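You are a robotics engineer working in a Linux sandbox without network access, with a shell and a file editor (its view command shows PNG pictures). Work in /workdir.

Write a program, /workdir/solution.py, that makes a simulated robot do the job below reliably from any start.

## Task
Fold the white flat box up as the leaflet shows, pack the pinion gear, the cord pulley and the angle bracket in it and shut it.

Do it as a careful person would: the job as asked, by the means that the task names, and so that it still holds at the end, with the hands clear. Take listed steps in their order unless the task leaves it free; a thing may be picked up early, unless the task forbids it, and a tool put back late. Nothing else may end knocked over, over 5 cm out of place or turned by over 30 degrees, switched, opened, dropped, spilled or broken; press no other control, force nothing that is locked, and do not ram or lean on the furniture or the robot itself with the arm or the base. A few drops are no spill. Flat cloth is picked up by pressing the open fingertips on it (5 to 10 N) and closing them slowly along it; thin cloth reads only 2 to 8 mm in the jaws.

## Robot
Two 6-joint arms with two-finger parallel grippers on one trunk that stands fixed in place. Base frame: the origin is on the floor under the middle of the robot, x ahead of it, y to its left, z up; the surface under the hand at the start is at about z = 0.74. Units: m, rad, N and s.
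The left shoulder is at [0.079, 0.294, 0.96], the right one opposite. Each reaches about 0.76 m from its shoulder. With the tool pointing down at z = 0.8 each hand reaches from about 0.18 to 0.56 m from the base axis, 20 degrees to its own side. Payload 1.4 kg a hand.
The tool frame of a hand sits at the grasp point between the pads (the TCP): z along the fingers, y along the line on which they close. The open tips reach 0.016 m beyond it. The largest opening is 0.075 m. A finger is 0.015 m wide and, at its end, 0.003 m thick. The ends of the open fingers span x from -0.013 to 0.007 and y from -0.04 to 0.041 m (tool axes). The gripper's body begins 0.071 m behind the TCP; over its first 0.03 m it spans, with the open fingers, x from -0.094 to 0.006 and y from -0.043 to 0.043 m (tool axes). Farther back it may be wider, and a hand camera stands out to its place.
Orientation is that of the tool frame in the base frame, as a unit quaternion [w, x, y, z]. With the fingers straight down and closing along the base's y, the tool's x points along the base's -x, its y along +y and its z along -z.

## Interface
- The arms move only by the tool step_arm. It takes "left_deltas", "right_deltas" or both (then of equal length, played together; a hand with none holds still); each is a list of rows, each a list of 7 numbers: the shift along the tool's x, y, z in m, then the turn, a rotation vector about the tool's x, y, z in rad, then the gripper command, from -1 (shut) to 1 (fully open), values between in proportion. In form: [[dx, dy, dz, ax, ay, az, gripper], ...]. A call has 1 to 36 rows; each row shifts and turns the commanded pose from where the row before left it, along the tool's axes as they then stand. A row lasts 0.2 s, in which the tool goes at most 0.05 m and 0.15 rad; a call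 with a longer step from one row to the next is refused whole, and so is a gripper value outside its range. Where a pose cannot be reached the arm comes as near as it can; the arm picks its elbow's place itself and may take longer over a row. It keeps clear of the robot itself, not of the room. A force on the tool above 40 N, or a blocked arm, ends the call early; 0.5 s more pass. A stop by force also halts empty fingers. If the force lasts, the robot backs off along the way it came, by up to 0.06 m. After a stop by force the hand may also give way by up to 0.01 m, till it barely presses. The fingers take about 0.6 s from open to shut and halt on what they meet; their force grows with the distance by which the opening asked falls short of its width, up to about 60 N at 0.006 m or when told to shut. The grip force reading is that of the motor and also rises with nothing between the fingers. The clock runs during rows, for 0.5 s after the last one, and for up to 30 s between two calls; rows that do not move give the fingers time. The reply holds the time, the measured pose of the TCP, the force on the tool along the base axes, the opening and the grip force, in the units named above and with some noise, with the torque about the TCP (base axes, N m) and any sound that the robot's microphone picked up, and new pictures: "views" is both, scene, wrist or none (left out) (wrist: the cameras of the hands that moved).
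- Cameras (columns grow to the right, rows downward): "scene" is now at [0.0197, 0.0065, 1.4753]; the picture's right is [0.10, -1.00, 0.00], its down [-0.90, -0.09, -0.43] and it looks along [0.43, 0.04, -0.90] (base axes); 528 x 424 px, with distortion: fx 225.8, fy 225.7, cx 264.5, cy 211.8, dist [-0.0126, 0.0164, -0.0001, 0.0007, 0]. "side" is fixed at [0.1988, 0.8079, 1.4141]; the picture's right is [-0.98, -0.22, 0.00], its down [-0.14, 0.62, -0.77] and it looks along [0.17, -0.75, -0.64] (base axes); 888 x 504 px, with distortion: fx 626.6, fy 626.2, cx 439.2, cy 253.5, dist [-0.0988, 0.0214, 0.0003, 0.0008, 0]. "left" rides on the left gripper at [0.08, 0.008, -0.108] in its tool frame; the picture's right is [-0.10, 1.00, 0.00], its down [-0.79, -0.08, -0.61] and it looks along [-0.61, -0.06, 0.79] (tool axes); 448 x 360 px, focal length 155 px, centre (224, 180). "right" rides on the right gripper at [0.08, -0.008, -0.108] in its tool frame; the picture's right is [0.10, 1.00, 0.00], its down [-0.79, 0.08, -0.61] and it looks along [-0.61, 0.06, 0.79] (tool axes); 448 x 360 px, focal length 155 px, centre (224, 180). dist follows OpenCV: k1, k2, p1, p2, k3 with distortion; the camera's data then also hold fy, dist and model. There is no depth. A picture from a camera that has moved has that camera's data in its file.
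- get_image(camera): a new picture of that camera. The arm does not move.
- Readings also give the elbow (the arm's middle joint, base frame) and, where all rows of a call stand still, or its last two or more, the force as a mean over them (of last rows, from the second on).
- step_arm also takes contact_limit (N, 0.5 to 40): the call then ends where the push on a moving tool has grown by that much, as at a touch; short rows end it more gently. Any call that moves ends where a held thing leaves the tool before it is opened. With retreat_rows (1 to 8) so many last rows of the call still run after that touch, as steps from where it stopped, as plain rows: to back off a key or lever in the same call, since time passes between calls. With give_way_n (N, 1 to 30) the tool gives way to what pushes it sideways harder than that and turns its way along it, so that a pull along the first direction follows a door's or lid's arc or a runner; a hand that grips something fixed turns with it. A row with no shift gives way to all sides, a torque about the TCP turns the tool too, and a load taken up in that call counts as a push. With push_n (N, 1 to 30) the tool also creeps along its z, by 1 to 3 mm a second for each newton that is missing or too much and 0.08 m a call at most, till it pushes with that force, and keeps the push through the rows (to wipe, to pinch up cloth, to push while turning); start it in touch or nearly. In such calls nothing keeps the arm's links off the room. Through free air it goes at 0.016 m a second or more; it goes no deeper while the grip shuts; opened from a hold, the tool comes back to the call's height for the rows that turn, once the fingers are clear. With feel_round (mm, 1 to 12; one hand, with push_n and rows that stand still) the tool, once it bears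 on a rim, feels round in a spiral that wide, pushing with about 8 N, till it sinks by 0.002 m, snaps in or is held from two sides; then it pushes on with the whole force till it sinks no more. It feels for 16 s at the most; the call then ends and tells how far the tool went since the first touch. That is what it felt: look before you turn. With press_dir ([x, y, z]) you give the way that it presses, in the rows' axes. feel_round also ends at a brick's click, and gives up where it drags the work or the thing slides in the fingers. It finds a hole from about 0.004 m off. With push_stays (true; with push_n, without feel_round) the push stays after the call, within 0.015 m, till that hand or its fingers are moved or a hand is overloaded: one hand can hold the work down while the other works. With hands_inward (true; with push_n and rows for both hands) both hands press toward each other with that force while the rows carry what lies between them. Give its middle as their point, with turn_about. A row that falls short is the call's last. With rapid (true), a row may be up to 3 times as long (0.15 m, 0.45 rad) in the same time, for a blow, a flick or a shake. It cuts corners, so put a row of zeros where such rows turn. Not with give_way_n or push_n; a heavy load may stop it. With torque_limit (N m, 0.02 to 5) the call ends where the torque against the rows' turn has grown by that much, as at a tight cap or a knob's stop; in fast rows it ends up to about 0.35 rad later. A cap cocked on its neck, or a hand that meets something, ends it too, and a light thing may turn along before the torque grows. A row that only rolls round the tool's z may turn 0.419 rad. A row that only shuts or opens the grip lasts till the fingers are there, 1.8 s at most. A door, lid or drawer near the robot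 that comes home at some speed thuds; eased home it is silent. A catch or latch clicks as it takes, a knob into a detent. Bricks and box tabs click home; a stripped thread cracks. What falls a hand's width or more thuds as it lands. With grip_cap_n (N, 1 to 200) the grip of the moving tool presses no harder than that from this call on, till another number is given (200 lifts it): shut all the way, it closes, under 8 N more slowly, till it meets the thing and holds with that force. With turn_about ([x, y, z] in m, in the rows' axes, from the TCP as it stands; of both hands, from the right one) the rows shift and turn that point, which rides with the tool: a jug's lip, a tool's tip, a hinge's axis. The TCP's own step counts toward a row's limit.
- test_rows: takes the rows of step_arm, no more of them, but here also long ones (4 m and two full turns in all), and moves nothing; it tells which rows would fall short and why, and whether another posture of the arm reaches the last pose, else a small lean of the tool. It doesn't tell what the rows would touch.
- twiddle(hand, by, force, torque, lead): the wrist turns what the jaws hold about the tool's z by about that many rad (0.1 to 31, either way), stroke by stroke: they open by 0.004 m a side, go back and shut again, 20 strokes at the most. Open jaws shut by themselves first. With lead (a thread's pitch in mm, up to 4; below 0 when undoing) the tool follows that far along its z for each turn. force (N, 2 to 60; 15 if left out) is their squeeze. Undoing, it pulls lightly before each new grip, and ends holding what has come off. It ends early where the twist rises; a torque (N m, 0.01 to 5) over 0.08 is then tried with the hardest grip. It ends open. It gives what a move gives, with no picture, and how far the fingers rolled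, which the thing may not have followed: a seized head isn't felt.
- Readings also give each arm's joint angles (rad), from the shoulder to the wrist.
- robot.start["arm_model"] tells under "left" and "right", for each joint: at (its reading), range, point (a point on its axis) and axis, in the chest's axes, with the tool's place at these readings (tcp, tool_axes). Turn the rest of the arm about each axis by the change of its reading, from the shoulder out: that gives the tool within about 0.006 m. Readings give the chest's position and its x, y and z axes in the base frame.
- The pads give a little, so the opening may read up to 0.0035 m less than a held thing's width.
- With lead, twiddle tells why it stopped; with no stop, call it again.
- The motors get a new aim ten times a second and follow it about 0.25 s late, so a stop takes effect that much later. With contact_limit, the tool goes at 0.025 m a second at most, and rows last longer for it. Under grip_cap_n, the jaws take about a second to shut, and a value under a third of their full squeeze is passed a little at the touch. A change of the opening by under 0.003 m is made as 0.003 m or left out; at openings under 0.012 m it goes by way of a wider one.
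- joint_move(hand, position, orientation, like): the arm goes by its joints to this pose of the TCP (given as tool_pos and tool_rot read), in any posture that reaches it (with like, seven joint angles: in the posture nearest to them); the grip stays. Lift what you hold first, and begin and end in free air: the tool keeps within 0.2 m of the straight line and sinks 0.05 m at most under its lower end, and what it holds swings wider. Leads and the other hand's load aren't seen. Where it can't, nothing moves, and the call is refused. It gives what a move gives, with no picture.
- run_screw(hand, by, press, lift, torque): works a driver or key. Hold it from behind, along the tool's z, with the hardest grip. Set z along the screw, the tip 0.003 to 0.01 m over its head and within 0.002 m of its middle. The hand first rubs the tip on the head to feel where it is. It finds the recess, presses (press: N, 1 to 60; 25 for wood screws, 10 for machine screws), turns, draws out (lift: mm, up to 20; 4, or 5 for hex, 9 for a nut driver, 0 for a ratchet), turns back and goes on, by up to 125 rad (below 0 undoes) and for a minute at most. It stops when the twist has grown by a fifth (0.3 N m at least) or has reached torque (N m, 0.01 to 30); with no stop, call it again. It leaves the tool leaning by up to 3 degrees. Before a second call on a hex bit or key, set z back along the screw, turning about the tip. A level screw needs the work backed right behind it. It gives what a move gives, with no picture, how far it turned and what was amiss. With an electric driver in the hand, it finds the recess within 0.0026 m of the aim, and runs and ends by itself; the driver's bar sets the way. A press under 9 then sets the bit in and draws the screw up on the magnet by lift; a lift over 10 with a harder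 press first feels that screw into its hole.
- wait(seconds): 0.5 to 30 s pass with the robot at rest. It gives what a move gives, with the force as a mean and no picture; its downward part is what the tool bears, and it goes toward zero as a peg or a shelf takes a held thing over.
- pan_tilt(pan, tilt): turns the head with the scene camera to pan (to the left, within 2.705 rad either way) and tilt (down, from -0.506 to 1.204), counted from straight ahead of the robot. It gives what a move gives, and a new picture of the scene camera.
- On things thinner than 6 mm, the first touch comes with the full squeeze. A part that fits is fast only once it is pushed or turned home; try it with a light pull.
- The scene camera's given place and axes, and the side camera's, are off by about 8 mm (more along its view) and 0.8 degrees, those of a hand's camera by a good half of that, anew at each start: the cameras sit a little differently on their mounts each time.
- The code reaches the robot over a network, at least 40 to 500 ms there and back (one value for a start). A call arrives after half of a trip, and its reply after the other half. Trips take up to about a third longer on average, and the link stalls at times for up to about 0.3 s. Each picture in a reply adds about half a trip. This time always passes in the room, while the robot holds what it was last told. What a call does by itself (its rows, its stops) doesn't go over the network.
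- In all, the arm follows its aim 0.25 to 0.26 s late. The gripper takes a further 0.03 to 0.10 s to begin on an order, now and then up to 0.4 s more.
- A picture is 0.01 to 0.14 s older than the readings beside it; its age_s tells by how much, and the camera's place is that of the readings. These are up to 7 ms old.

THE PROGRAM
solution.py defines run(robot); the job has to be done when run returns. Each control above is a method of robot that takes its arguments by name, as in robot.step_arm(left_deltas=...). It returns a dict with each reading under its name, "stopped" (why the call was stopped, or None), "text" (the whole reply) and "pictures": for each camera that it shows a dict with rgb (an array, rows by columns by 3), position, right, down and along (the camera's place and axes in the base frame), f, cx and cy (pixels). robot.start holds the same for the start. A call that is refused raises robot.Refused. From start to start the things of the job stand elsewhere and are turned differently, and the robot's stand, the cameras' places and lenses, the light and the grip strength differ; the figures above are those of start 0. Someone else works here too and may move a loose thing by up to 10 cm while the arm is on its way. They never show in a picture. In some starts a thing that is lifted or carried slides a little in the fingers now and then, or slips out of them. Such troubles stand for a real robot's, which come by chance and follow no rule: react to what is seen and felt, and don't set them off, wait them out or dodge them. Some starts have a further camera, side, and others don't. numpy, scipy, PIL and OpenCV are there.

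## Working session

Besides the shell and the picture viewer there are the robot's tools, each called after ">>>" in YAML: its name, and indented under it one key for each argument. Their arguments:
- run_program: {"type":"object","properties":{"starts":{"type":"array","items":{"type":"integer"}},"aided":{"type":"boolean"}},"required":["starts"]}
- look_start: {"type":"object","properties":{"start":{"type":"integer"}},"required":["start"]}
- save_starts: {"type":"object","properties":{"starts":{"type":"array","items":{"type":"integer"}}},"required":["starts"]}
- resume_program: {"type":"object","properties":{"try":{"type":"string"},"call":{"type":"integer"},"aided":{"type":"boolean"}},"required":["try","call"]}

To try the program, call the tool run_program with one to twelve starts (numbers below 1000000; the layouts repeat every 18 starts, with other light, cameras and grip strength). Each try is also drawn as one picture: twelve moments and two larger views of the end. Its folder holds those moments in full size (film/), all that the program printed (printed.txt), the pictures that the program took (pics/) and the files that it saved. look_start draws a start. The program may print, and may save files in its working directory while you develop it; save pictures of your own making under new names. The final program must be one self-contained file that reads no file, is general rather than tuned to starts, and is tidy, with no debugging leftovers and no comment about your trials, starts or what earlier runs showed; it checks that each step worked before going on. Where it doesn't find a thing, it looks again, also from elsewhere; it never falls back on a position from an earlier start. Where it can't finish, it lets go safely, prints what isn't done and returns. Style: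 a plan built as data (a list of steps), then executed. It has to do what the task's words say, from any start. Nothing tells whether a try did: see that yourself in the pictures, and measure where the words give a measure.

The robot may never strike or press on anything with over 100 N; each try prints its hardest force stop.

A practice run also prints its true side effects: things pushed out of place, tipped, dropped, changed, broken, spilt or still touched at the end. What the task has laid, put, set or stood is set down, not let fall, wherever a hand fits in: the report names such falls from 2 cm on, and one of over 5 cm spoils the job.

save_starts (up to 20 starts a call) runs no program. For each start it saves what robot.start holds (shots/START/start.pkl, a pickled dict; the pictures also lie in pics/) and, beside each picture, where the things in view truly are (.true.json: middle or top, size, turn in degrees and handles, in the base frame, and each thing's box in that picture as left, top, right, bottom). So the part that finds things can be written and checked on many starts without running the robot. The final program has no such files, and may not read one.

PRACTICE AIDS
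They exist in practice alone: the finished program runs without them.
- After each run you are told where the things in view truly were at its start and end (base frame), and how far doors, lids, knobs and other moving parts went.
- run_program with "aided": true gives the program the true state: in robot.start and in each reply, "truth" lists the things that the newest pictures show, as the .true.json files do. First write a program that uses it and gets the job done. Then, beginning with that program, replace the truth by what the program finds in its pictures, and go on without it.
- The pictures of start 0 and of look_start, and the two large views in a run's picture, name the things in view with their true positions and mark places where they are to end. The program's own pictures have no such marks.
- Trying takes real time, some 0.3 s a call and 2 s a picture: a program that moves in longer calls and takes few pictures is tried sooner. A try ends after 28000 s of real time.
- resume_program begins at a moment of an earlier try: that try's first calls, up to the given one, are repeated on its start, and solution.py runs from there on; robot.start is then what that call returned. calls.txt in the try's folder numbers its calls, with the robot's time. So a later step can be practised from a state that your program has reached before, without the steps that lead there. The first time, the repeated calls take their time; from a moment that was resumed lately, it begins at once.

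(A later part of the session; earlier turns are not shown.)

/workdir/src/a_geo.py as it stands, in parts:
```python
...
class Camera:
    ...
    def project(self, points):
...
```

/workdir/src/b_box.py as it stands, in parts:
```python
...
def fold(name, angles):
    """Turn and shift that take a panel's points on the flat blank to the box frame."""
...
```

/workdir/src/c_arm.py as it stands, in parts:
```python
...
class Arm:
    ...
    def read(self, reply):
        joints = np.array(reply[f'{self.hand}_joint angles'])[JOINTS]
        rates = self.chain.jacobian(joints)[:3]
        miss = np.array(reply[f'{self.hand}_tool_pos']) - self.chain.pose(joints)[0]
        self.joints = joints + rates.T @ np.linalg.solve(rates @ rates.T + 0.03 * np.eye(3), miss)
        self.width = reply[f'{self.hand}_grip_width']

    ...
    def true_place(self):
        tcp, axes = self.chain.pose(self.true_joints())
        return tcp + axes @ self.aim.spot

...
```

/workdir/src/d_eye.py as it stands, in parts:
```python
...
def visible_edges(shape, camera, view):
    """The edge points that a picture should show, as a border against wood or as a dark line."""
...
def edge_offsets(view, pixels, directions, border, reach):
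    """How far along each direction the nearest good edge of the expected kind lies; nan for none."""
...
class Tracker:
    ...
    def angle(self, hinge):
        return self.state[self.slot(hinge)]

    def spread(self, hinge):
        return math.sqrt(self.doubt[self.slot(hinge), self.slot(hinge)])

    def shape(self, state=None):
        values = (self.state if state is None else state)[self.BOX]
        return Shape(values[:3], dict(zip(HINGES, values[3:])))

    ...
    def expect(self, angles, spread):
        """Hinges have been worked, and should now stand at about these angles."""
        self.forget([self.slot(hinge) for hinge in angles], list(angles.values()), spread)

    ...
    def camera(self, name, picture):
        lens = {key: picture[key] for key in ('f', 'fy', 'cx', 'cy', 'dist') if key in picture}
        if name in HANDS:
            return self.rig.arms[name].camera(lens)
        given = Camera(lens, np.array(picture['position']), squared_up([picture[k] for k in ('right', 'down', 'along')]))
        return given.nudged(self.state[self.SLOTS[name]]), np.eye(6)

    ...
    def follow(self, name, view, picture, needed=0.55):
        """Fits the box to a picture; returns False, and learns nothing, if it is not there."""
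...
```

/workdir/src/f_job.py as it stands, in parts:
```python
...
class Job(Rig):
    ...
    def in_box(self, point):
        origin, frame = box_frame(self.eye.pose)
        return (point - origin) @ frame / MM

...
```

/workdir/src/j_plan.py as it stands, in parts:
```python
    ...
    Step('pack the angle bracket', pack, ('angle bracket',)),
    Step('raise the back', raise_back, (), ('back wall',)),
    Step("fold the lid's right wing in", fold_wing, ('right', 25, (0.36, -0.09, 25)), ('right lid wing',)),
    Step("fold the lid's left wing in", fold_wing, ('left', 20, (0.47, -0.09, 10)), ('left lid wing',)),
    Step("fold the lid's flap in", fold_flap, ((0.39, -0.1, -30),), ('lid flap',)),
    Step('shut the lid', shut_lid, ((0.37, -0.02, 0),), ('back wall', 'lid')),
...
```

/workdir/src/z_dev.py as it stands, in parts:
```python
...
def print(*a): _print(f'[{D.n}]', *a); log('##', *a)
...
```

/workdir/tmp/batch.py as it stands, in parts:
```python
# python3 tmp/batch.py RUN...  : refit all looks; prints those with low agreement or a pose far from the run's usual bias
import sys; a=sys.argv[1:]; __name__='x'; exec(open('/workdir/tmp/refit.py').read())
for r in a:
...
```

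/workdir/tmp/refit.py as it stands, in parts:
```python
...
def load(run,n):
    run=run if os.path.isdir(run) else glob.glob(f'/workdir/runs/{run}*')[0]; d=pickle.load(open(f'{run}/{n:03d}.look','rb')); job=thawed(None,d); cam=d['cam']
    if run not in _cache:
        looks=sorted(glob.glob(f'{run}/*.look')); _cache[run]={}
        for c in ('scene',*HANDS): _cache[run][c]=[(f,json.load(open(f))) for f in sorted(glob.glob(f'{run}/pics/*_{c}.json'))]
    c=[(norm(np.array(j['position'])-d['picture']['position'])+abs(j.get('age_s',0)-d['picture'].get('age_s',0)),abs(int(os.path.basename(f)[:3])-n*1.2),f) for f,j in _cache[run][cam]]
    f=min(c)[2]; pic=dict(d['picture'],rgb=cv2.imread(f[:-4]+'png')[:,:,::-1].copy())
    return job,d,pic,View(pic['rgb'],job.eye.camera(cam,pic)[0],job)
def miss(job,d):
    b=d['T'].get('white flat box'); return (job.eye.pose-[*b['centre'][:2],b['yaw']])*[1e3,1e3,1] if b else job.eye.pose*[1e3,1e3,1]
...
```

View /workdir/tmp/a.png

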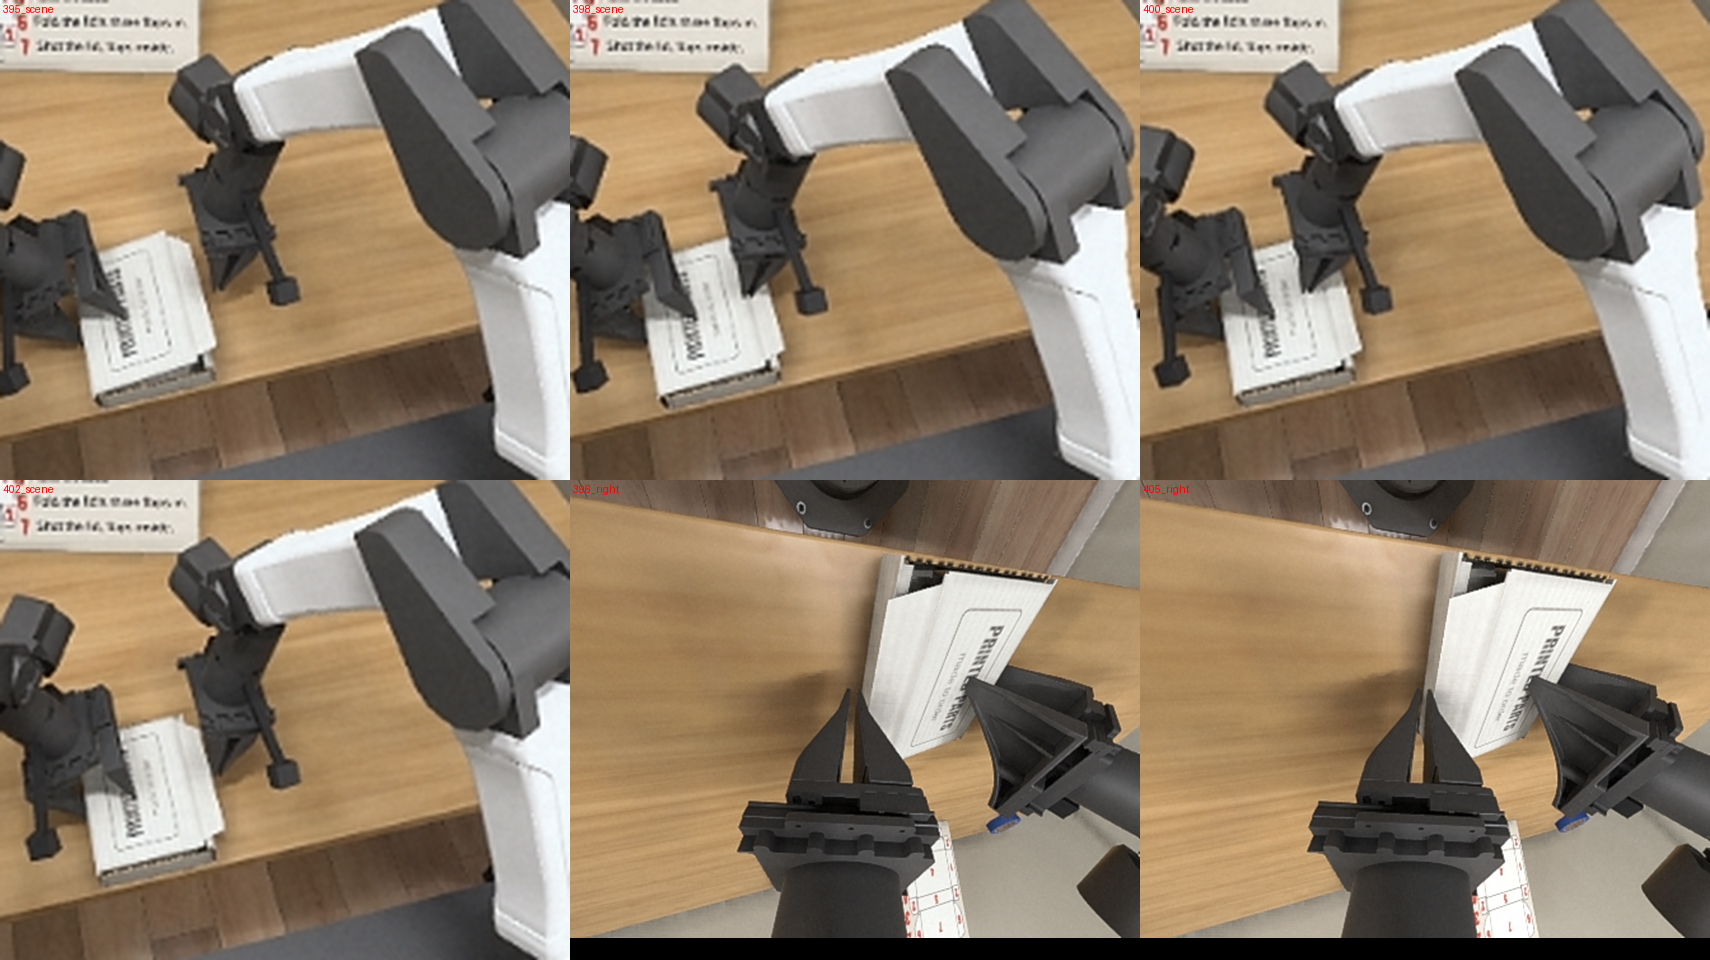

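```bash
cd /workdir; cat src/d_eye.py; cat tmp/refit.py
```

```text
# ---------------------------------------------------------------- seeing the box

WORK_AREA = np.array([[0.24, -0.45], [0.60, 0.45]])
Edges = namedtuple('Edges', 'rates offsets weights expected owner')


def pick_up(image, pixels):
    """An image's values at sub-pixel places, given as rows by columns by 2."""
    return cv2.remap(image, np.float32(pixels - 0.5), None, cv2.INTER_LINEAR, borderMode=cv2.BORDER_CONSTANT)


def table_grid(xs, ys, cell):
    x, y = np.meshgrid(np.arange(*xs, cell), np.arange(*ys, cell), indexing='ij')
    return np.stack([x, y, np.full_like(x, TABLE)], -1)


def robot_mask(camera, size, rig):
    """1 where neither arm can be in the picture."""
    mask = np.ones(size, np.float32)
    for arm in rig.arms.values():
        tcp, axes, joints, _ = arm.chain.frames(arm.true_joints())
        pieces = [piece @ axes.T + tcp for piece in hand_pieces(arm.width)]
        if norm(camera.position - tcp) < 0.15:
            pieces = pieces[:4]
        else:
            cube = np.array(block(*[(-0.035, 0.035)] * 3))
            pieces += [np.vstack([a + cube, b + cube]) for a, b in zip(joints, joints[1:])]
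        for piece in pieces:
            piece = piece[camera.depth(piece) > 0.02]
            if len(piece) > 2:
                cv2.fillConvexPoly(mask, cv2.convexHull(np.int32(camera.project(piece))), 0)
    return cv2.erode(mask, np.ones((5, 5)), borderValue=0)


class View:
    """A picture, prepared for telling card from wood.

    pallor is the blue that is left once the wood's share of the red is taken off: it is
    near zero on wood and on cut edges, lit or not, and well above zero on the card's faces.
    """

    def __init__(self, rgb, camera, rig):
        self.rgb, self.camera = np.float32(rgb), camera
        self.free = robot_mask(camera, rgb.shape[:2], rig)
        red, _, blue = cv2.split(self.rgb)
        spots = table_grid(*WORK_AREA.T, 0.01)
        reds, blues, free = pick_up(cv2.merge([red, blue, self.free]), camera.project(spots)).T
        wood = (free > 0.9) & (camera.depth(spots).T > 0.03) & (reds > 60) & (blues < 0.7 * reds)
        self.wood = np.median(blues[wood] / reds[wood]) if wood.sum() > 30 else 0.45
        self.shade = 0.7 * np.percentile(reds[wood], 70) if wood.sum() > 30 else 0
        pallor = (blue - self.wood * red) / (1 - self.wood)
        self.layers = cv2.merge([cv2.GaussianBlur(pallor, (0, 0), 0.5), cv2.GaussianBlur(red, (0, 0), 0.5), self.free])

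    def cardness(self):
        """1 on what is coloured like card, -1 on wood, 0 on the rest."""
        pallor, red, free = cv2.split(self.layers)
        share = pallor / np.maximum(red, 1)
        return free * np.where(share < 0.35, -1.0 * (red > 50), 1.0 * (share < 1.4) * (pallor > 75))


def visible_edges(shape, camera, view):
    """The edge points that a picture should show, as a border against wood or as a dark line."""
    points, outward, normal = shape.edges()
    eye = camera.position
    sight = unit(points - eye)
    across = cross(sight, cross(normal, outward))
    spread = norm(across, axis=1)
    across = unit(across) * np.where(dot(across, outward) < 0, -1, 1)[:, None]
    pixels = camera.project(points)
    keep = (camera.depth(points) > 0.04) & (spread > 0.25) & (pick_up(view.free, pixels[None])[0] > 0.9)
    points, outward, normal, sight, across, pixels, spread, owner, creased = (
        a[keep] for a in (points, outward, normal, sight, across, pixels, spread, BLANK.owner, BLANK.creased))
    step = camera.project(points + MM * across) - pixels
    scale = norm(step, axis=1)
    face = np.where(creased, HALF_CARD, -HALF_CARD * dot(normal, across) * np.sign(dot(normal, sight)))
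    probes = [points + (k * (abs(face) + gap / scale) * MM)[:, None] * across for k, gap in ((0, 0), (-1, 2), (1, 1), (1, 4))]
    here, inside, *outside = shape.first_hit(eye, np.vstack(probes)).reshape(4, -1)
    outside = np.minimum(*outside)
    ground = camera.through(points, TABLE)[:, :2]
    on_wood = np.isinf(outside) & (abs(ground - WORK_AREA.mean(0)) < np.ptp(WORK_AREA, axis=0) / 2 + 0.03).all(1)
    shown = (here > -0.003) & np.isfinite(inside)
    border = shown & on_wood
    line = shown & ~on_wood & ~creased & (outside > 0.008) & (face * scale < -0.3)
    keep = border | line
    points = points + (face * border * MM)[:, None] * across
    weight = np.minimum(1, 4 * scale * spread / 3) * np.where(creased, 0.5, 1)
    return [a[keep] for a in (points, across, step / scale[:, None], scale, border, -face * scale, weight, owner)]


def edge_offsets(view, pixels, directions, border, reach):
    """How far along each direction the nearest good edge of the expected kind lies; nan for none."""
    along = np.arange(-math.ceil(reach.max()) - 3.5, math.ceil(reach.max()) + 3.6, 0.5)
    pallor, red, free = cv2.split(pick_up(view.layers, pixels[:, None] + along[:, None] * directions[:, None]))

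    def at(layer, shift):
        return layer[:, 7 + shift:layer.shape[1] - 7 + shift]

    inner, outer = at(pallor, -4), at(pallor, 4)
    fall = at(pallor, -1) - at(pallor, 1)
    is_border = ((inner > 0.5 * at(red, -4)) & (inner < 1.5 * at(red, -4)) & (inner > 35)
                 & (outer < 0.55 * inner) & (at(pallor, 6) < 0.5 * at(red, 6)) & (fall > 0.13 * inner))
    banks = np.minimum(np.maximum(at(pallor, -3), at(pallor, -6)), np.maximum(at(pallor, 3), at(pallor, 6)))
    floor = (at(pallor, -1) + at(pallor, 0) + at(pallor, 1)) / 3
    is_line = (banks > 35) & (floor < 0.75 * banks)
    signal = np.where(border[:, None], fall, -floor)
    before, peak, after = signal[:, :-2], signal[:, 1:-1], signal[:, 2:]
    good = (np.where(border[:, None], is_border, is_line) & (at(free, -5) * at(free, 5) > 0.9))[:, 1:-1]
    offsets = along[8:-8] + 0.25 * (before - after) / np.minimum(before - 2 * peak + after, -1e-6)
    offsets[~(good & (peak >= before) & (peak > after)) | (abs(offsets) > reach[:, None])] = np.inf
    nearest = offsets[np.arange(len(offsets)), abs(offsets).argmin(1)]
    return np.where(np.isinf(nearest), np.nan, nearest)


def fingertip(rgb, guess):
    """The pixel of an open finger's very end, or None."""
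    left, top = int(guess[0]) - 16, int(guess[1]) - 14
    patch = cv2.resize(np.float32(rgb[top:top + 36, left:left + 32].max(2)), None, fx=4, fy=4,
                       interpolation=cv2.INTER_CUBIC)
    dark, ground = np.percentile(patch[-24:], 15), np.median(patch[:16])
    for _ in range(2):
        labels = cv2.connectedComponents(np.uint8(patch < (dark + ground) / 2))[1]
        if not labels[-1].any() or ground < dark + 30:
            return None
        rows, columns = np.nonzero(labels == np.bincount(labels[-1][labels[-1] > 0]).argmax())
        end, columns = rows.min(), columns[rows < rows.min() + 8]
        if end < 12 or np.ptp(columns) > 28:
            return None
        middle = int(columns.mean())
        ground = np.median(patch[end - 12:end - 6, max(0, middle - 8):middle + 8])
    return np.array([left + (columns.mean() + 0.5) / 4, top + end / 4])


class Tracker:
    """A Kalman filter over the box's pose and angles and the errors of the arms and cameras.

    The last seven values belong to one picture alone: a small shift and turn of its
    camera, and how far its blur moves the borders outward.
    """
    SLOTS = {'left': slice(0, 18), 'right': slice(18, 36), 'scene': slice(36, 42)}
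    POSE, BOX, PICTURE = slice(42, 45), slice(42, 59), slice(59, 66)
    ARM_DOUBT = np.r_[[0.02, 0.035, 0.035], [0.045] * 3, [0.006, 0.004, 0.007], [0.01] * 3, np.radians([0.01, 0.04, 0.05, 0.3, 0.5, 0.01])]

    def __init__(self, rig):
        self.rig = rig
        self.state = np.zeros(66)
        self.doubt = np.diag(np.r_[self.ARM_DOUBT, self.ARM_DOUBT, [0.008] * 3, [0.012] * 3,
                                   0.03, 0.03, 5, [0.2] * len(HINGES), [1] * 7] ** 2)
        for hand in HANDS:
            self.trust_readings(hand)

    def trust_readings(self, hand):
        """A hand may be turned by degrees from its reading, but its tips are off by millimetres only."""
        arm = self.rig.arms[hand]
        joints, _ = arm.solve(Aim([0.33, -0.17 * SIGN[hand], TABLE], about_z(SQUARE) @ upright()))
        rates = arm.chain.jacobian(joints)[:3]
        rates, miss = np.c_[rates, np.zeros((3, 6)), rates * arm.chain.weight(joints)], -rates @ arm.slack(joints)
        self.measure(self.SLOTS[hand], rates, miss, 0.004)

    @property
    def pose(self):
        return self.state[self.POSE].copy()

    @staticmethod
    def slot(hinge):
        return Tracker.POSE.stop + HINGES.index(hinge)

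    def angle(self, hinge):
        return self.state[self.slot(hinge)]

    def spread(self, hinge):
        return math.sqrt(self.doubt[self.slot(hinge), self.slot(hinge)])

    def shape(self, state=None):
        values = (self.state if state is None else state)[self.BOX]
        return Shape(values[:3], dict(zip(HINGES, values[3:])))

    def forget(self, slots, values, spreads):
        self.state[slots], self.doubt[slots, :], self.doubt[:, slots] = values, 0, 0
        self.doubt[slots, slots] = np.square(spreads)

    def expect(self, angles, spread):
        """Hinges have been worked, and should now stand at about these angles."""
        self.forget([self.slot(hinge) for hinge in angles], list(angles.values()), spread)

    def expect_at(self, pose, spread=0.008):
        self.forget(np.r_[self.POSE], pose, [spread, spread, 500 * spread])

    def nudge(self, shift):
        self.state[self.POSE][:2] += shift

    def loosen(self, shift):
        """The box may have slid by about this much, and its folds may have given a little."""
        slots = np.r_[self.POSE]
        self.doubt[slots, slots] += np.square([shift, shift, 400 * shift])
        slots = [self.slot(hinge) for hinge in HINGES if abs(self.angle(hinge)) > 4 and self.spread(hinge) < 4]
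        self.doubt[slots, slots] += (400 * shift) ** 2

    def adopt(self, state, doubt):
        self.state, self.doubt = state, (doubt + doubt.T) / 2
        for hand, arm in self.rig.arms.items():
            (tcp, axes) = arm.chain.pose(arm.wanted + arm.slack(arm.wanted))
            arm.errors = state[self.SLOTS[hand]].copy()
            new_tcp, new_axes = arm.chain.pose(arm.wanted + arm.slack(arm.wanted))
            shift = new_tcp - tcp + (new_axes - axes) @ arm.aim.spot
            arm.aim = arm.aim.moved(shift, axes=new_axes @ axes.T @ arm.aim.axes)

    def measure(self, slots, rates, misses, noise):
        full = np.zeros((len(misses), len(self.state)))
        full[:, slots] = rates
        gain = self.doubt @ full.T @ np.linalg.inv(full @ self.doubt @ full.T + noise ** 2 * np.eye(len(misses)))
        self.adopt(self.state + gain @ misses, self.doubt - gain @ full @ self.doubt)

    def feel(self, hand, height):
        """A fingertip bears on something of this height; returns whether it is about there."""
        arm = self.rig.arms[hand]
        miss = TABLE + height - arm.true_place()[2]
        if abs(miss) < 0.007:
            self.drift(hand)
            self.measure(self.SLOTS[hand], arm.rates(arm.aim.spot)[2:3], [miss], 0.0006)
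        return abs(miss) < 0.007

    def drift(self, hand):
        """Leaves room for those errors of an arm that change with its posture."""
        slots = np.r_[self.SLOTS[hand]][:6]
        self.doubt[slots, slots] += np.radians([0.02, 0.04, 0.04, 0.08, 0.08, 0.05]) ** 2

    def sight_fingertips(self, hand, view):
        """Ties a hand's camera to its open fingertips."""
        def seen_from(errors):
            spot, turn = MOUNT[hand]
            return Camera(view.camera.lens, spot + errors[6:9], rotation(errors[9:12]) @ turn).project(tips).ravel()

        tips, errors = np.array([[5, -39.1, 16.5], [5, 39.1, 16.5]]) * MM, self.rig.arms[hand].errors
        guess = seen_from(errors)
        rates = np.array([seen_from(errors + step) - guess for step in 1e-5 * np.eye(18)]).T / 1e-5
        found = [fingertip(view.rgb, pixel) for pixel in guess.reshape(2, 2)]
        if all(pixel is not None for pixel in found):
            misses, slots = np.ravel(found) - guess, self.SLOTS[hand]
            if misses @ np.linalg.solve(rates @ self.doubt[slots, slots] @ rates.T + 0.4 * np.eye(4), misses) < 25:
                self.measure(slots, rates, misses, 0.45)

    def camera(self, name, picture):
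        lens = {key: picture[key] for key in ('f', 'fy', 'cx', 'cy', 'dist') if key in picture}
        if name in HANDS:
            return self.rig.arms[name].camera(lens)
        given = Camera(lens, np.array(picture['position']), squared_up([picture[k] for k in ('right', 'down', 'along')]))
        return given.nudged(self.state[self.SLOTS[name]]), np.eye(6)

    def view(self, name):
        picture = self.rig.call('get_image', camera=name)['pictures'][name]
        return View(picture['rgb'], self.camera(name, picture)[0], self.rig), picture

    def follow(self, name, view, picture, needed=0.55):
        """Fits the box to a picture; returns False, and learns nothing, if it is not there."""
        wobble = [0.0005] * 6
        if name in HANDS:
            self.drift(name)
            strain = 1 + norm(self.rig.arms[name].load()[3:]) / 0.4
            wobble = [0.0006 * strain] * 3 + [0.003 * strain] * 3
        self.forget(np.r_[self.PICTURE], 0, wobble + [0.25])
        fit = Fit(self, name, view, *self.camera(name, picture))
        state, doubt = fit.best([hinge for hinge in HINGES if self.spread(hinge) > 9])
        self.agreement = fit.agreement(state)
        if self.agreement[0] < 15 or self.agreement[0] < needed * self.agreement[1]:
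            return False
        view.camera = fit.camera_for(state)
        self.adopt(state, doubt)
        return True

    def candidates(self, view, yaws, near, radius):
        """The likeliest poses of the box within a radius of a place, from a top view of the table."""
        cell, half = 0.004, 75
        ground = table_grid(*((c - radius - half * cell, c + radius + half * cell) for c in near), cell)
        seen = pick_up(np.float32(view.cardness()), view.camera.project(ground))
        state, found = self.state.copy(), []
        for yaw in yaws:
            state[self.POSE] = *near, yaw
            stencil = np.zeros((2 * half + 1, 2 * half + 1), np.uint8)
            for outline in self.shape(state).outlines():
                shadow = (view.camera.through(outline, TABLE)[:, :2] - near) / cell + half
                cv2.fillPoly(stencil, [np.int32(shadow[:, ::-1] * 8)], 1, shift=3)
            stencil = 3.0 * stencil - 2.0 * cv2.dilate(stencil, np.ones((11, 11)))
            scores = cv2.matchTemplate(seen, np.float32(stencil), cv2.TM_CCORR)
            i, j = np.unravel_index(scores.argmax(), scores.shape)
            found.append((scores[i, j], *ground[i + half, j + half, :2], yaw))
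        poses = []
        for _, *pose in sorted(found, reverse=True):
            if all(abs(wrap(pose[2] - other[2])) > 15 for other in poses):
                poses.append(pose)
        return poses[:4]

    def locate(self, name, view, picture, yaws, near, radius):
        """Looks for the box afresh; returns whether it was found."""
        known, best, most = (self.state.copy(), self.doubt.copy()), None, 0
        for pose in self.candidates(view, yaws, np.array(near), radius):
            self.expect_at(pose)
            if self.follow(name, copy.copy(view), picture, needed=0.7) and self.agreement[0] > most:
                best, most = (self.state, self.doubt), self.agreement[0]
            self.adopt(known[0].copy(), known[1])
        self.adopt(*(best or known))
        return best is not None


class Fit:
    """The fit of the tracker's state to the card's edges in one picture."""

    def __init__(self, tracker, name, view, camera, camera_rates):
        self.tracker, self.view, self.camera = tracker, view, camera
        self.prior, self.doubt = tracker.state.copy(), tracker.doubt
        self.knowledge = np.linalg.inv(self.doubt)
        self.camera_rates = np.zeros((6, len(self.prior)))
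        self.camera_rates[:, tracker.SLOTS[name]] = camera_rates
        self.camera_rates[:, -7:-1] = np.eye(6)
        self.noise = 1.0 if name in HANDS else 0.6

    def camera_for(self, state):
        return self.camera.nudged(self.camera_rates @ (state - self.prior))

    def edges(self, state, reach):
        """The edges found within reach (px) of where a state puts them, and how they move with it.

        The line along a shaded wall's top may show only as the border of the card behind it.
        """
        shape, camera = self.tracker.shape(state), self.camera_for(state)
        points, across, directions, scale, border, half, weights, owner = visible_edges(shape, camera, self.view)
        if not len(points):
            return Edges(np.zeros((0, len(state))), *np.zeros((4, 0)))
        rates = -np.c_[across, cross(points - camera.position, across)] @ self.camera_rates
        rates[:, Tracker.BOX] = shape.rates(points, owner, across)
        rates *= (scale / MM)[:, None]
        rates[:, -1] = border
        reach = np.minimum(reach, 1.5 + 3 * np.sqrt(dot(rates @ self.doubt, rates)))
        pixels = camera.project(points) + state[-1] * border[:, None] * directions
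        offsets = edge_offsets(self.view, pixels, directions, border, reach)
        shaded = ~border & np.isnan(offsets)
        if shaded.any():
            rims = pixels + half[:, None] * directions
            offsets[shaded] = -edge_offsets(self.view, rims[shaded], -directions[shaded], shaded[shaded], reach[shaded])
        found = points + across * (np.nan_to_num(offsets) / scale * MM)[:, None]
        offsets[~border & shape.in_slot(camera.through(found, TABLE + 0.002))] = np.nan
        lit = pick_up(self.view.layers, (pixels - 2.5 * directions)[None])[0, :, 1] > self.view.shade
        return Edges(rates, offsets, weights, border & (lit | np.isfinite(offsets)), owner)

    def settle(self, state, reaches):
        """Moves a state onto the edges, looking less and less far for them."""
        for reach in reaches:
            edges = self.edges(state, reach)
            found = np.isfinite(edges.offsets)
            rates, offsets, step = edges.rates[found], edges.offsets[found], np.zeros(len(state))
            for tolerance in np.maximum(0.6 * self.noise, reach / np.array([2, 4, 6, 8])):
                weights = edges.weights[found] / (1 + ((offsets - rates @ step) / tolerance) ** 2)
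                weights /= max(self.noise, reach / 5) ** 2
                knowledge = self.knowledge + rates.T @ (weights[:, None] * rates)
                step = np.linalg.solve(knowledge, rates.T @ (weights * offsets) + self.knowledge @ (self.prior - state))
            state = state + step
        return state, np.linalg.inv(knowledge)

    def agreement(self, state):
        """How much of the border is found, and how much should be; in deep shade it need not be."""
        edges = self.edges(state, 1.5)
        return (edges.weights * edges.expected) @ np.isfinite(edges.offsets), edges.weights @ edges.expected

    def score(self, state, reach=1.5):
        edges = self.edges(state, reach)
        support = np.nan_to_num(1.4 - 0.5 * (edges.offsets / reach) ** 2) - 0.4
        return edges.weights @ support - (state - self.prior) @ self.knowledge @ (state - self.prior)

    def best(self, unsure):
        """The best state and its doubt; the unsure hinges are tried through their whole range."""
        state = max((self.settle(self.prior, reaches)[0] for reaches in ((24, 12, 6, 3), (5, 3))), key=self.score)
        for hinge in unsure:
            slot = self.tracker.slot(hinge)
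            span = min(2.5 * self.tracker.spread(hinge), 110)
            trials = np.tile(state, (2 * int(span / 5) + 2, 1))
            trials[1:, slot] = self.prior[slot] + 5 * np.arange(-int(span / 5), int(span / 5) + 1)
            state, _ = self.settle(max(trials, key=lambda trial: self.score(trial, 3)), (4,))
        return self.settle(state, (3, 2))


# python3 tmp/refit.py RUN N...  : refits saved looks with the present src, draws prior (blue) and fit (green found / red missed)
import sys,glob,json,pickle,os
exec(''.join(open(f).read() for f in sorted(glob.glob('/workdir/src/[a-j]_*.py'))))
np.set_printoptions(precision=1,suppress=True,linewidth=200)
_src=open('/workdir/src/z_dev.py').read()
class D: pass
exec(_src[_src.index('def thawed'):_src.index('_follow =')])
_cache={}
def load(run,n):
    run=run if os.path.isdir(run) else glob.glob(f'/workdir/runs/{run}*')[0]; d=pickle.load(open(f'{run}/{n:03d}.look','rb')); job=thawed(None,d); cam=d['cam']
    if run not in _cache:
        looks=sorted(glob.glob(f'{run}/*.look')); _cache[run]={}
        for c in ('scene',*HANDS): _cache[run][c]=[(f,json.load(open(f))) for f in sorted(glob.glob(f'{run}/pics/*_{c}.json'))]
    c=[(norm(np.array(j['position'])-d['picture']['position'])+abs(j.get('age_s',0)-d['picture'].get('age_s',0)),abs(int(os.path.basename(f)[:3])-n*1.2),f) for f,j in _cache[run][cam]]
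    f=min(c)[2]; pic=dict(d['picture'],rgb=cv2.imread(f[:-4]+'png')[:,:,::-1].copy())
    return job,d,pic,View(pic['rgb'],job.eye.camera(cam,pic)[0],job)
def miss(job,d):
    b=d['T'].get('white flat box'); return (job.eye.pose-[*b['centre'][:2],b['yaw']])*[1e3,1e3,1] if b else job.eye.pose*[1e3,1e3,1]
if __name__=='__main__':
    ims=[]; K=2
    for n in map(int,sys.argv[2:]):
        job,d,pic,view=load(sys.argv[1],n); eye=job.eye; im=cv2.resize(pic['rgb'],None,fx=K,fy=K,interpolation=cv2.INTER_CUBIC); m0=miss(job,d)
        for p in view.camera.project(visible_edges(eye.shape(),view.camera,view)[0]): cv2.circle(im,tuple(np.int32(p*K)),1,(0,0,255),-1)
        sd=np.sqrt(np.diag(eye.doubt))[eye.POSE]*[1e3,1e3,1]
        ok=eye.follow(d['cam'],view,pic,needed=0); pts,_,dirs,_,border,_,_,_=visible_edges(eye.shape(),view.camera,view); px=view.camera.project(pts)
        off=edge_offsets(view,px+eye.state[-1]*border[:,None]*dirs,dirs,border,np.full(len(px),1.5))
        for p,o,b in zip(px,off,border): cv2.circle(im,tuple(np.int32(p*K)),2 if b else 1,(0,200,0) if np.isfinite(o) else (255,0,0),-1)
        print(n,d['cam'],'wood %.2f'%view.wood,'sd',sd,m0,'->',miss(job,d),np.round(eye.agreement),{h:(round(eye.angle(h)),round(eye.spread(h)),round(d['T'][h]['now']) if h in d['T'] else None) for h in HINGES if h in d['T'] and abs(eye.angle(h)-d['T'][h]['now'])>4})
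        ims.append(cv2.resize(im,(896,720)))
    while len(ims)>1 and len(ims)%2: ims.append(ims[0]*0)
    cv2.imwrite('/workdir/tmp/a.png',(ims[0] if len(ims)==1 else np.vstack([np.hstack(ims[i:i+2]) for i in range(0,len(ims),2)]))[:,:,::-1])
```

```bash
cd /workdir; cat > tmp/edge.py <<'EOF'
import sys; sys.argv=sys.argv[:1]+sys.argv[1:]
exec(open('/workdir/tmp/refit.py').read().split("if __name__")[0])
def edge(bw,l,lf):
    t,s=fold('lid flap',{'back wall':bw,'lid':l,'lid flap':lf}); return (t@[0,244.5,0]+s)[1:]
ims=[]
for run,n,lf in (('071_start17',341,54),('071_start17',350,44),('071_start17',359,44)):
  for l0 in (60,69,78):
    job,d,pic,view=load(run,n); eye=job.eye
    eye.expect({'lid flap':lf},2.5); eye.expect({'lid':l0},6); eye.expect({'back wall':89},2.5)
    ok=eye.follow(d['cam'],view,pic,needed=0)
    a=[eye.angle(h) for h in('back wall','lid','lid flap')]; t=[d['T'][h]['now'] for h in('back wall','lid','lid flap')]
    print(n,l0,np.round(a),np.round(t),[round(eye.spread(h),1) for h in('back wall','lid','lid flap')],edge(*a),edge(*t),miss(job,d),np.round(eye.agreement), job.in_box(job.arms['left'].true_place()))
  K=3; im=cv2.resize(pic['rgb'],None,fx=K,fy=K,interpolation=cv2.INTER_CUBIC)
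  pts,_,dirs,_,border,_,_,_=visible_edges(eye.shape(),view.camera,view); px=view.camera.project(pts)
  off=edge_offsets(view,px+eye.state[-1]*border[:,None]*dirs,dirs,border,np.full(len(px),1.5))
  for p,o,b in zip(px,off,border): cv2.circle(im,tuple(np.int32(p*K)),3 if b else 2,(0,200,0) if np.isfinite(o) else (255,0,0),-1)
  ims.append(im[100:760,600:1250])
cv2.imwrite('/workdir/tmp/a.png',np.hstack(ims[:2])[:,:,::-1])
EOF
python3 tmp/edge.py
```

```text
341 60 [92. 72. 54.] [91. 72. 53.] [1.5, 1.6, 2.5] [-72.4  54.7] [-71.8  57.1] [ 2.6 -4.8 -1.4] [58. 67.] [-6.3 20.4 52.8]
341 69 [91. 72. 54.] [91. 72. 53.] [1.5, 1.6, 2.5] [-72.1  54.7] [-71.8  57.1] [ 2.3 -4.7 -1.5] [77. 86.] [-6.  20.3 52.8]
341 78 [91. 74. 54.] [91. 72. 53.] [1.5, 1.5, 2.5] [-72.   51.6] [-71.8  57.1] [ 4.2 -4.5 -1.3] [80. 90.] [-7.9 20.1 52.8]
350 60 [89. 81. 44.] [85. 82. 42.] [1.6, 1.6, 2.5] [-74.5  44.7] [-72.4  49.5] [ 3.6 -4.8 -1.4] [77. 99.] [-8.5 17.5 50.2]
350 69 [88. 81. 44.] [85. 82. 42.] [1.6, 1.6, 2.5] [-74.1  43.9] [-72.4  49.5] [ 3.8 -4.7 -1.3] [ 84. 101.] [-8.7 17.3 50.2]
350 78 [88. 82. 44.] [85. 82. 42.] [1.6, 1.6, 2.5] [-73.8  43.1] [-72.4  49.5] [ 4.  -4.5 -1.3] [ 89. 101.] [-8.9 17.2 50.2]
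359 60 [88. 79. 44.] [84. 82. 42.] [1.5, 1.5, 2.5] [-73.8  50.1] [-71.3  53. ] [ 2.3 -4.7 -1.2] [83. 93.] [-8.4 19.  51.3]
359 69 [88. 79. 44.] [84. 82. 42.] [1.5, 1.5, 2.5] [-73.6  49.7] [-71.3  53. ] [ 2.2 -4.6 -1.2] [84. 94.] [-8.4 18.9 51.3]
359 78 [87. 80. 44.] [84. 82. 42.] [1.5, 1.5, 2.5] [-73.3  49.2] [-71.3  53. ] [ 2.1 -4.5 -1.2] [81. 94.] [-8.2 18.8 51.3]
```

View /workdir/tmp/a.png

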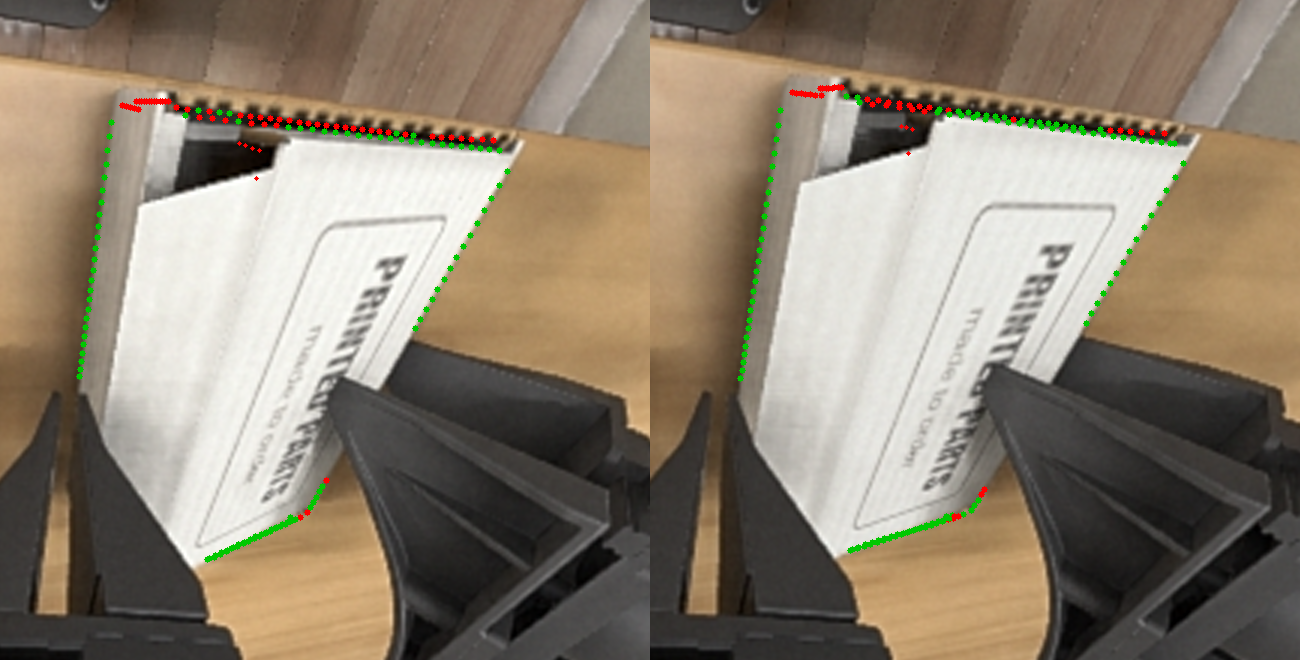

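```bash
cd /workdir; grep -n "lever" src/*.py | cut -c1-170; cat tmp/dry.py; cat build.sh; cat tmp/ed.py
```

```text
src/c_arm.py:52:    spot is that point in tool axes; the force acts at lever from it. A free aim is
src/c_arm.py:60:    lever: np.ndarray = (0, 0, 0)
src/c_arm.py:64:        for name in ('place', 'force', 'spot', 'lever'):
src/c_arm.py:100:                   mix(start.spot, other.spot), mix(self.lever, other.lever))
src/c_arm.py:147:        levers = np.array([MASSES[max(j - 1, 0):] @ (middles[max(j - 1, 0):] - points[j]) for j in range(6)])
src/c_arm.py:148:        return dot(axes, cross(levers, -9.81 * UP))
src/c_arm.py:232:        moment = cross(aim.axes @ aim.spot + aim.lever, aim.force)
src/h_tray.py:270:                      finger(-width(lean) / 2) - [0, 0, depth * MM], lever=0.05 * box_frame(job.eye.pose)[1][:, 1])
src/i_lid.py:131:                           finger(-norm(span) / 2), pose=self.pose, lever=-low * span[2] * MM * UP)
# kinematic stand-in for the robot: checks reach and clearances and catches typos before a real try
import sys; sys.path.insert(0,'/workdir/tmp'); import geo
import json,glob,pickle,numpy as np,os
exec(''.join(open(f).read() for f in sorted(glob.glob('/workdir/src/[a-j]_*.py'))))
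def dry(s,last=None,quiet=False):
    T={t['name']:t for p in glob.glob(f'/workdir/shots/{s}/pics/*.true.json') for t in json.load(open(p))['things']}
    P={n:[*T[n]['centre'][:2],T[n]['yaw']] for n in PARTS}
    class Fake:
        class Refused(Exception): pass
        def __init__(f): f.start=pickle.load(open(f'/workdir/shots/{s}/start.pkl','rb')); f.t=0; f.n=0; f.pics=0
        def step_arm(f,**k):
            r=dict(f.start,text='heard: click, click',stopped=None); f.t+=.7+.2*max(len(k.get(h+'_deltas',[])) for h in HANDS); f.n+=1
            for h,a in job.arms.items():
                for row in k.get(h+'_deltas',[]): assert norm(row[:3])<=.05 and norm(row[3:6])<=.15,row
                if norm(a.command[0]-a.chain.pose(a.sent)[0])>.002: print('   command lags',h,where())
                r[h+'_joint angles']=np.insert(a.wanted,2,0); r[h+'_tool_pos']=a.chain.pose(a.wanted)[0]; r[h+'_grip_width']=job.picked.width if job.picked and job.picked.hand==h else a.aim.grip
            return r
        def wait(f,seconds): f.t+=seconds; return f.step_arm(left_deltas=[])
    def where():
        f=sys._getframe(1)
        while f.f_code.co_name in ('path','move','work','play','call','step_arm','<dictcomp>'): f=f.f_back
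        return f'{f.f_code.co_name}:{f.f_lineno}'
    fk=Fake(); job=Job(fk); eye=job.eye
    def view(n): fk.pics+=1; return None,None
    def follow(*a,**k):
        for h in HINGES: eye.expect({h:eye.angle(h)},1)
        if eye.angle('lid')==69 and 0: pass
        return True
    def locate(*a): b=T['white flat box']; eye.expect_at([*b['centre'][:2],b['yaw']]); return True
    eye.view=view; eye.follow=follow; eye.locate=locate; eye.sight_fingertips=eye.feel=lambda *a:None
    def grip(h,n,least=1,most=4.5):
        if n in PARTS and not job.picked: job.arms[h].width=sys._getframe(1).f_locals['grasp'].width; job.last=(n,sys._getframe(1).f_locals['grasp'])
    job.check_grip=grip
    t0=tuck0
    globals()['tuck_flap']=lambda *a:t0(*a) or True
    G=globals(); G['find_part']=lambda n,v:Sighting(*P[n],.95)
    def put(j,g,floor=0.):
        n,g0=job.last; d=g.face-g0.face; o=about_z(d)[:2,:2]@[P[n][0]-g0.x,P[n][1]-g0.y]; P[n]=[g.x+o[0],g.y+o[1],wrap(P[n][2]+d)]
        print(f'   {n}: {g0.hand} face {g0.face:.0f} pitch {g0.pitch} w{g0.width*1e3:.0f} -> {g.x:.3f} {g.y:.3f} face {g.face:.0f}'); put0(j,g,floor)
    G['set_down']=put
    def path(ways,v,w):
        rows=Rig.path(job,ways,v,w); m=[9]*5
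        for _,row in rows:
            W=[]; C=[]
            for h,A in job.arms.items():
                q,a=row.get(h,(A.wanted,A.aim)); pose=lambda q:A.chain.pose(q+A.slack(q)); W.append(geo.world(*pose(q),a.grip))
                C.append(geo.world(*pose(q+A.chain.jacobian(q).T@np.r_[a.force,cross(a.axes@a.spot+a.lever,a.force)]/STIFFNESS),a.grip))
            m=np.minimum(m,[geo.gap(*W),min(map(geo.plat,W+C)),min(w[60:,2].min() for w in W)-.74,min(geo.gap(*C),geo.gap(C[0],W[1]),geo.gap(W[0],C[1])),min((.61+(w[:,2]-.74)*.577-w[:,0]).min() for w in W)])
        if m[0]<.035 or m[3]<.028 or m[1]<.016 or m[2]<.007 or m[4]<.012: print('   tight hands/platform/table/commanded/leaflet',np.round(m*1e3),where())
        return rows
    job.path=path
    for step in PLAN[:last]:
        try: step.skill(job,*step.arguments)
        except Trouble as e:
            import traceback; print(s,'TROUBLE',step.text,e,[f'{f.name}:{f.lineno}' for f in traceback.extract_tb(e.__traceback__)][1:5]); recover(job,step); return
        if not quiet: print(f'{step.text} {fk.t:.0f}s {fk.n} calls {fk.pics} pics')
    print(s,'ok',round(fk.t))
put0=set_down; tuck0=tuck_flap
if sys.argv[1]=='all':
    for s in range(int(sys.argv[3]),18,2): dry(s,int(sys.argv[2]),True)
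else: dry(int(sys.argv[1]),int(sys.argv[2]) if len(sys.argv)>2 else None)
# sh build.sh            -> final program;  sh build.sh dev ['python lines'] -> with the add-on
cd /workdir; cat src/[a-j]_*.py > solution.py
if [ "$1" = dev ]; then cat src/z_dev.py >> solution.py; echo "$2" >> solution.py; fi
def sub(f,a,b):
    f='/workdir/'+(f if '/' in f else f'src/{f}.py'); s=open(f).read(); assert s.count(a)==1,(f,a,s.count(a)); open(f,'w').write(s.replace(a,b))
```

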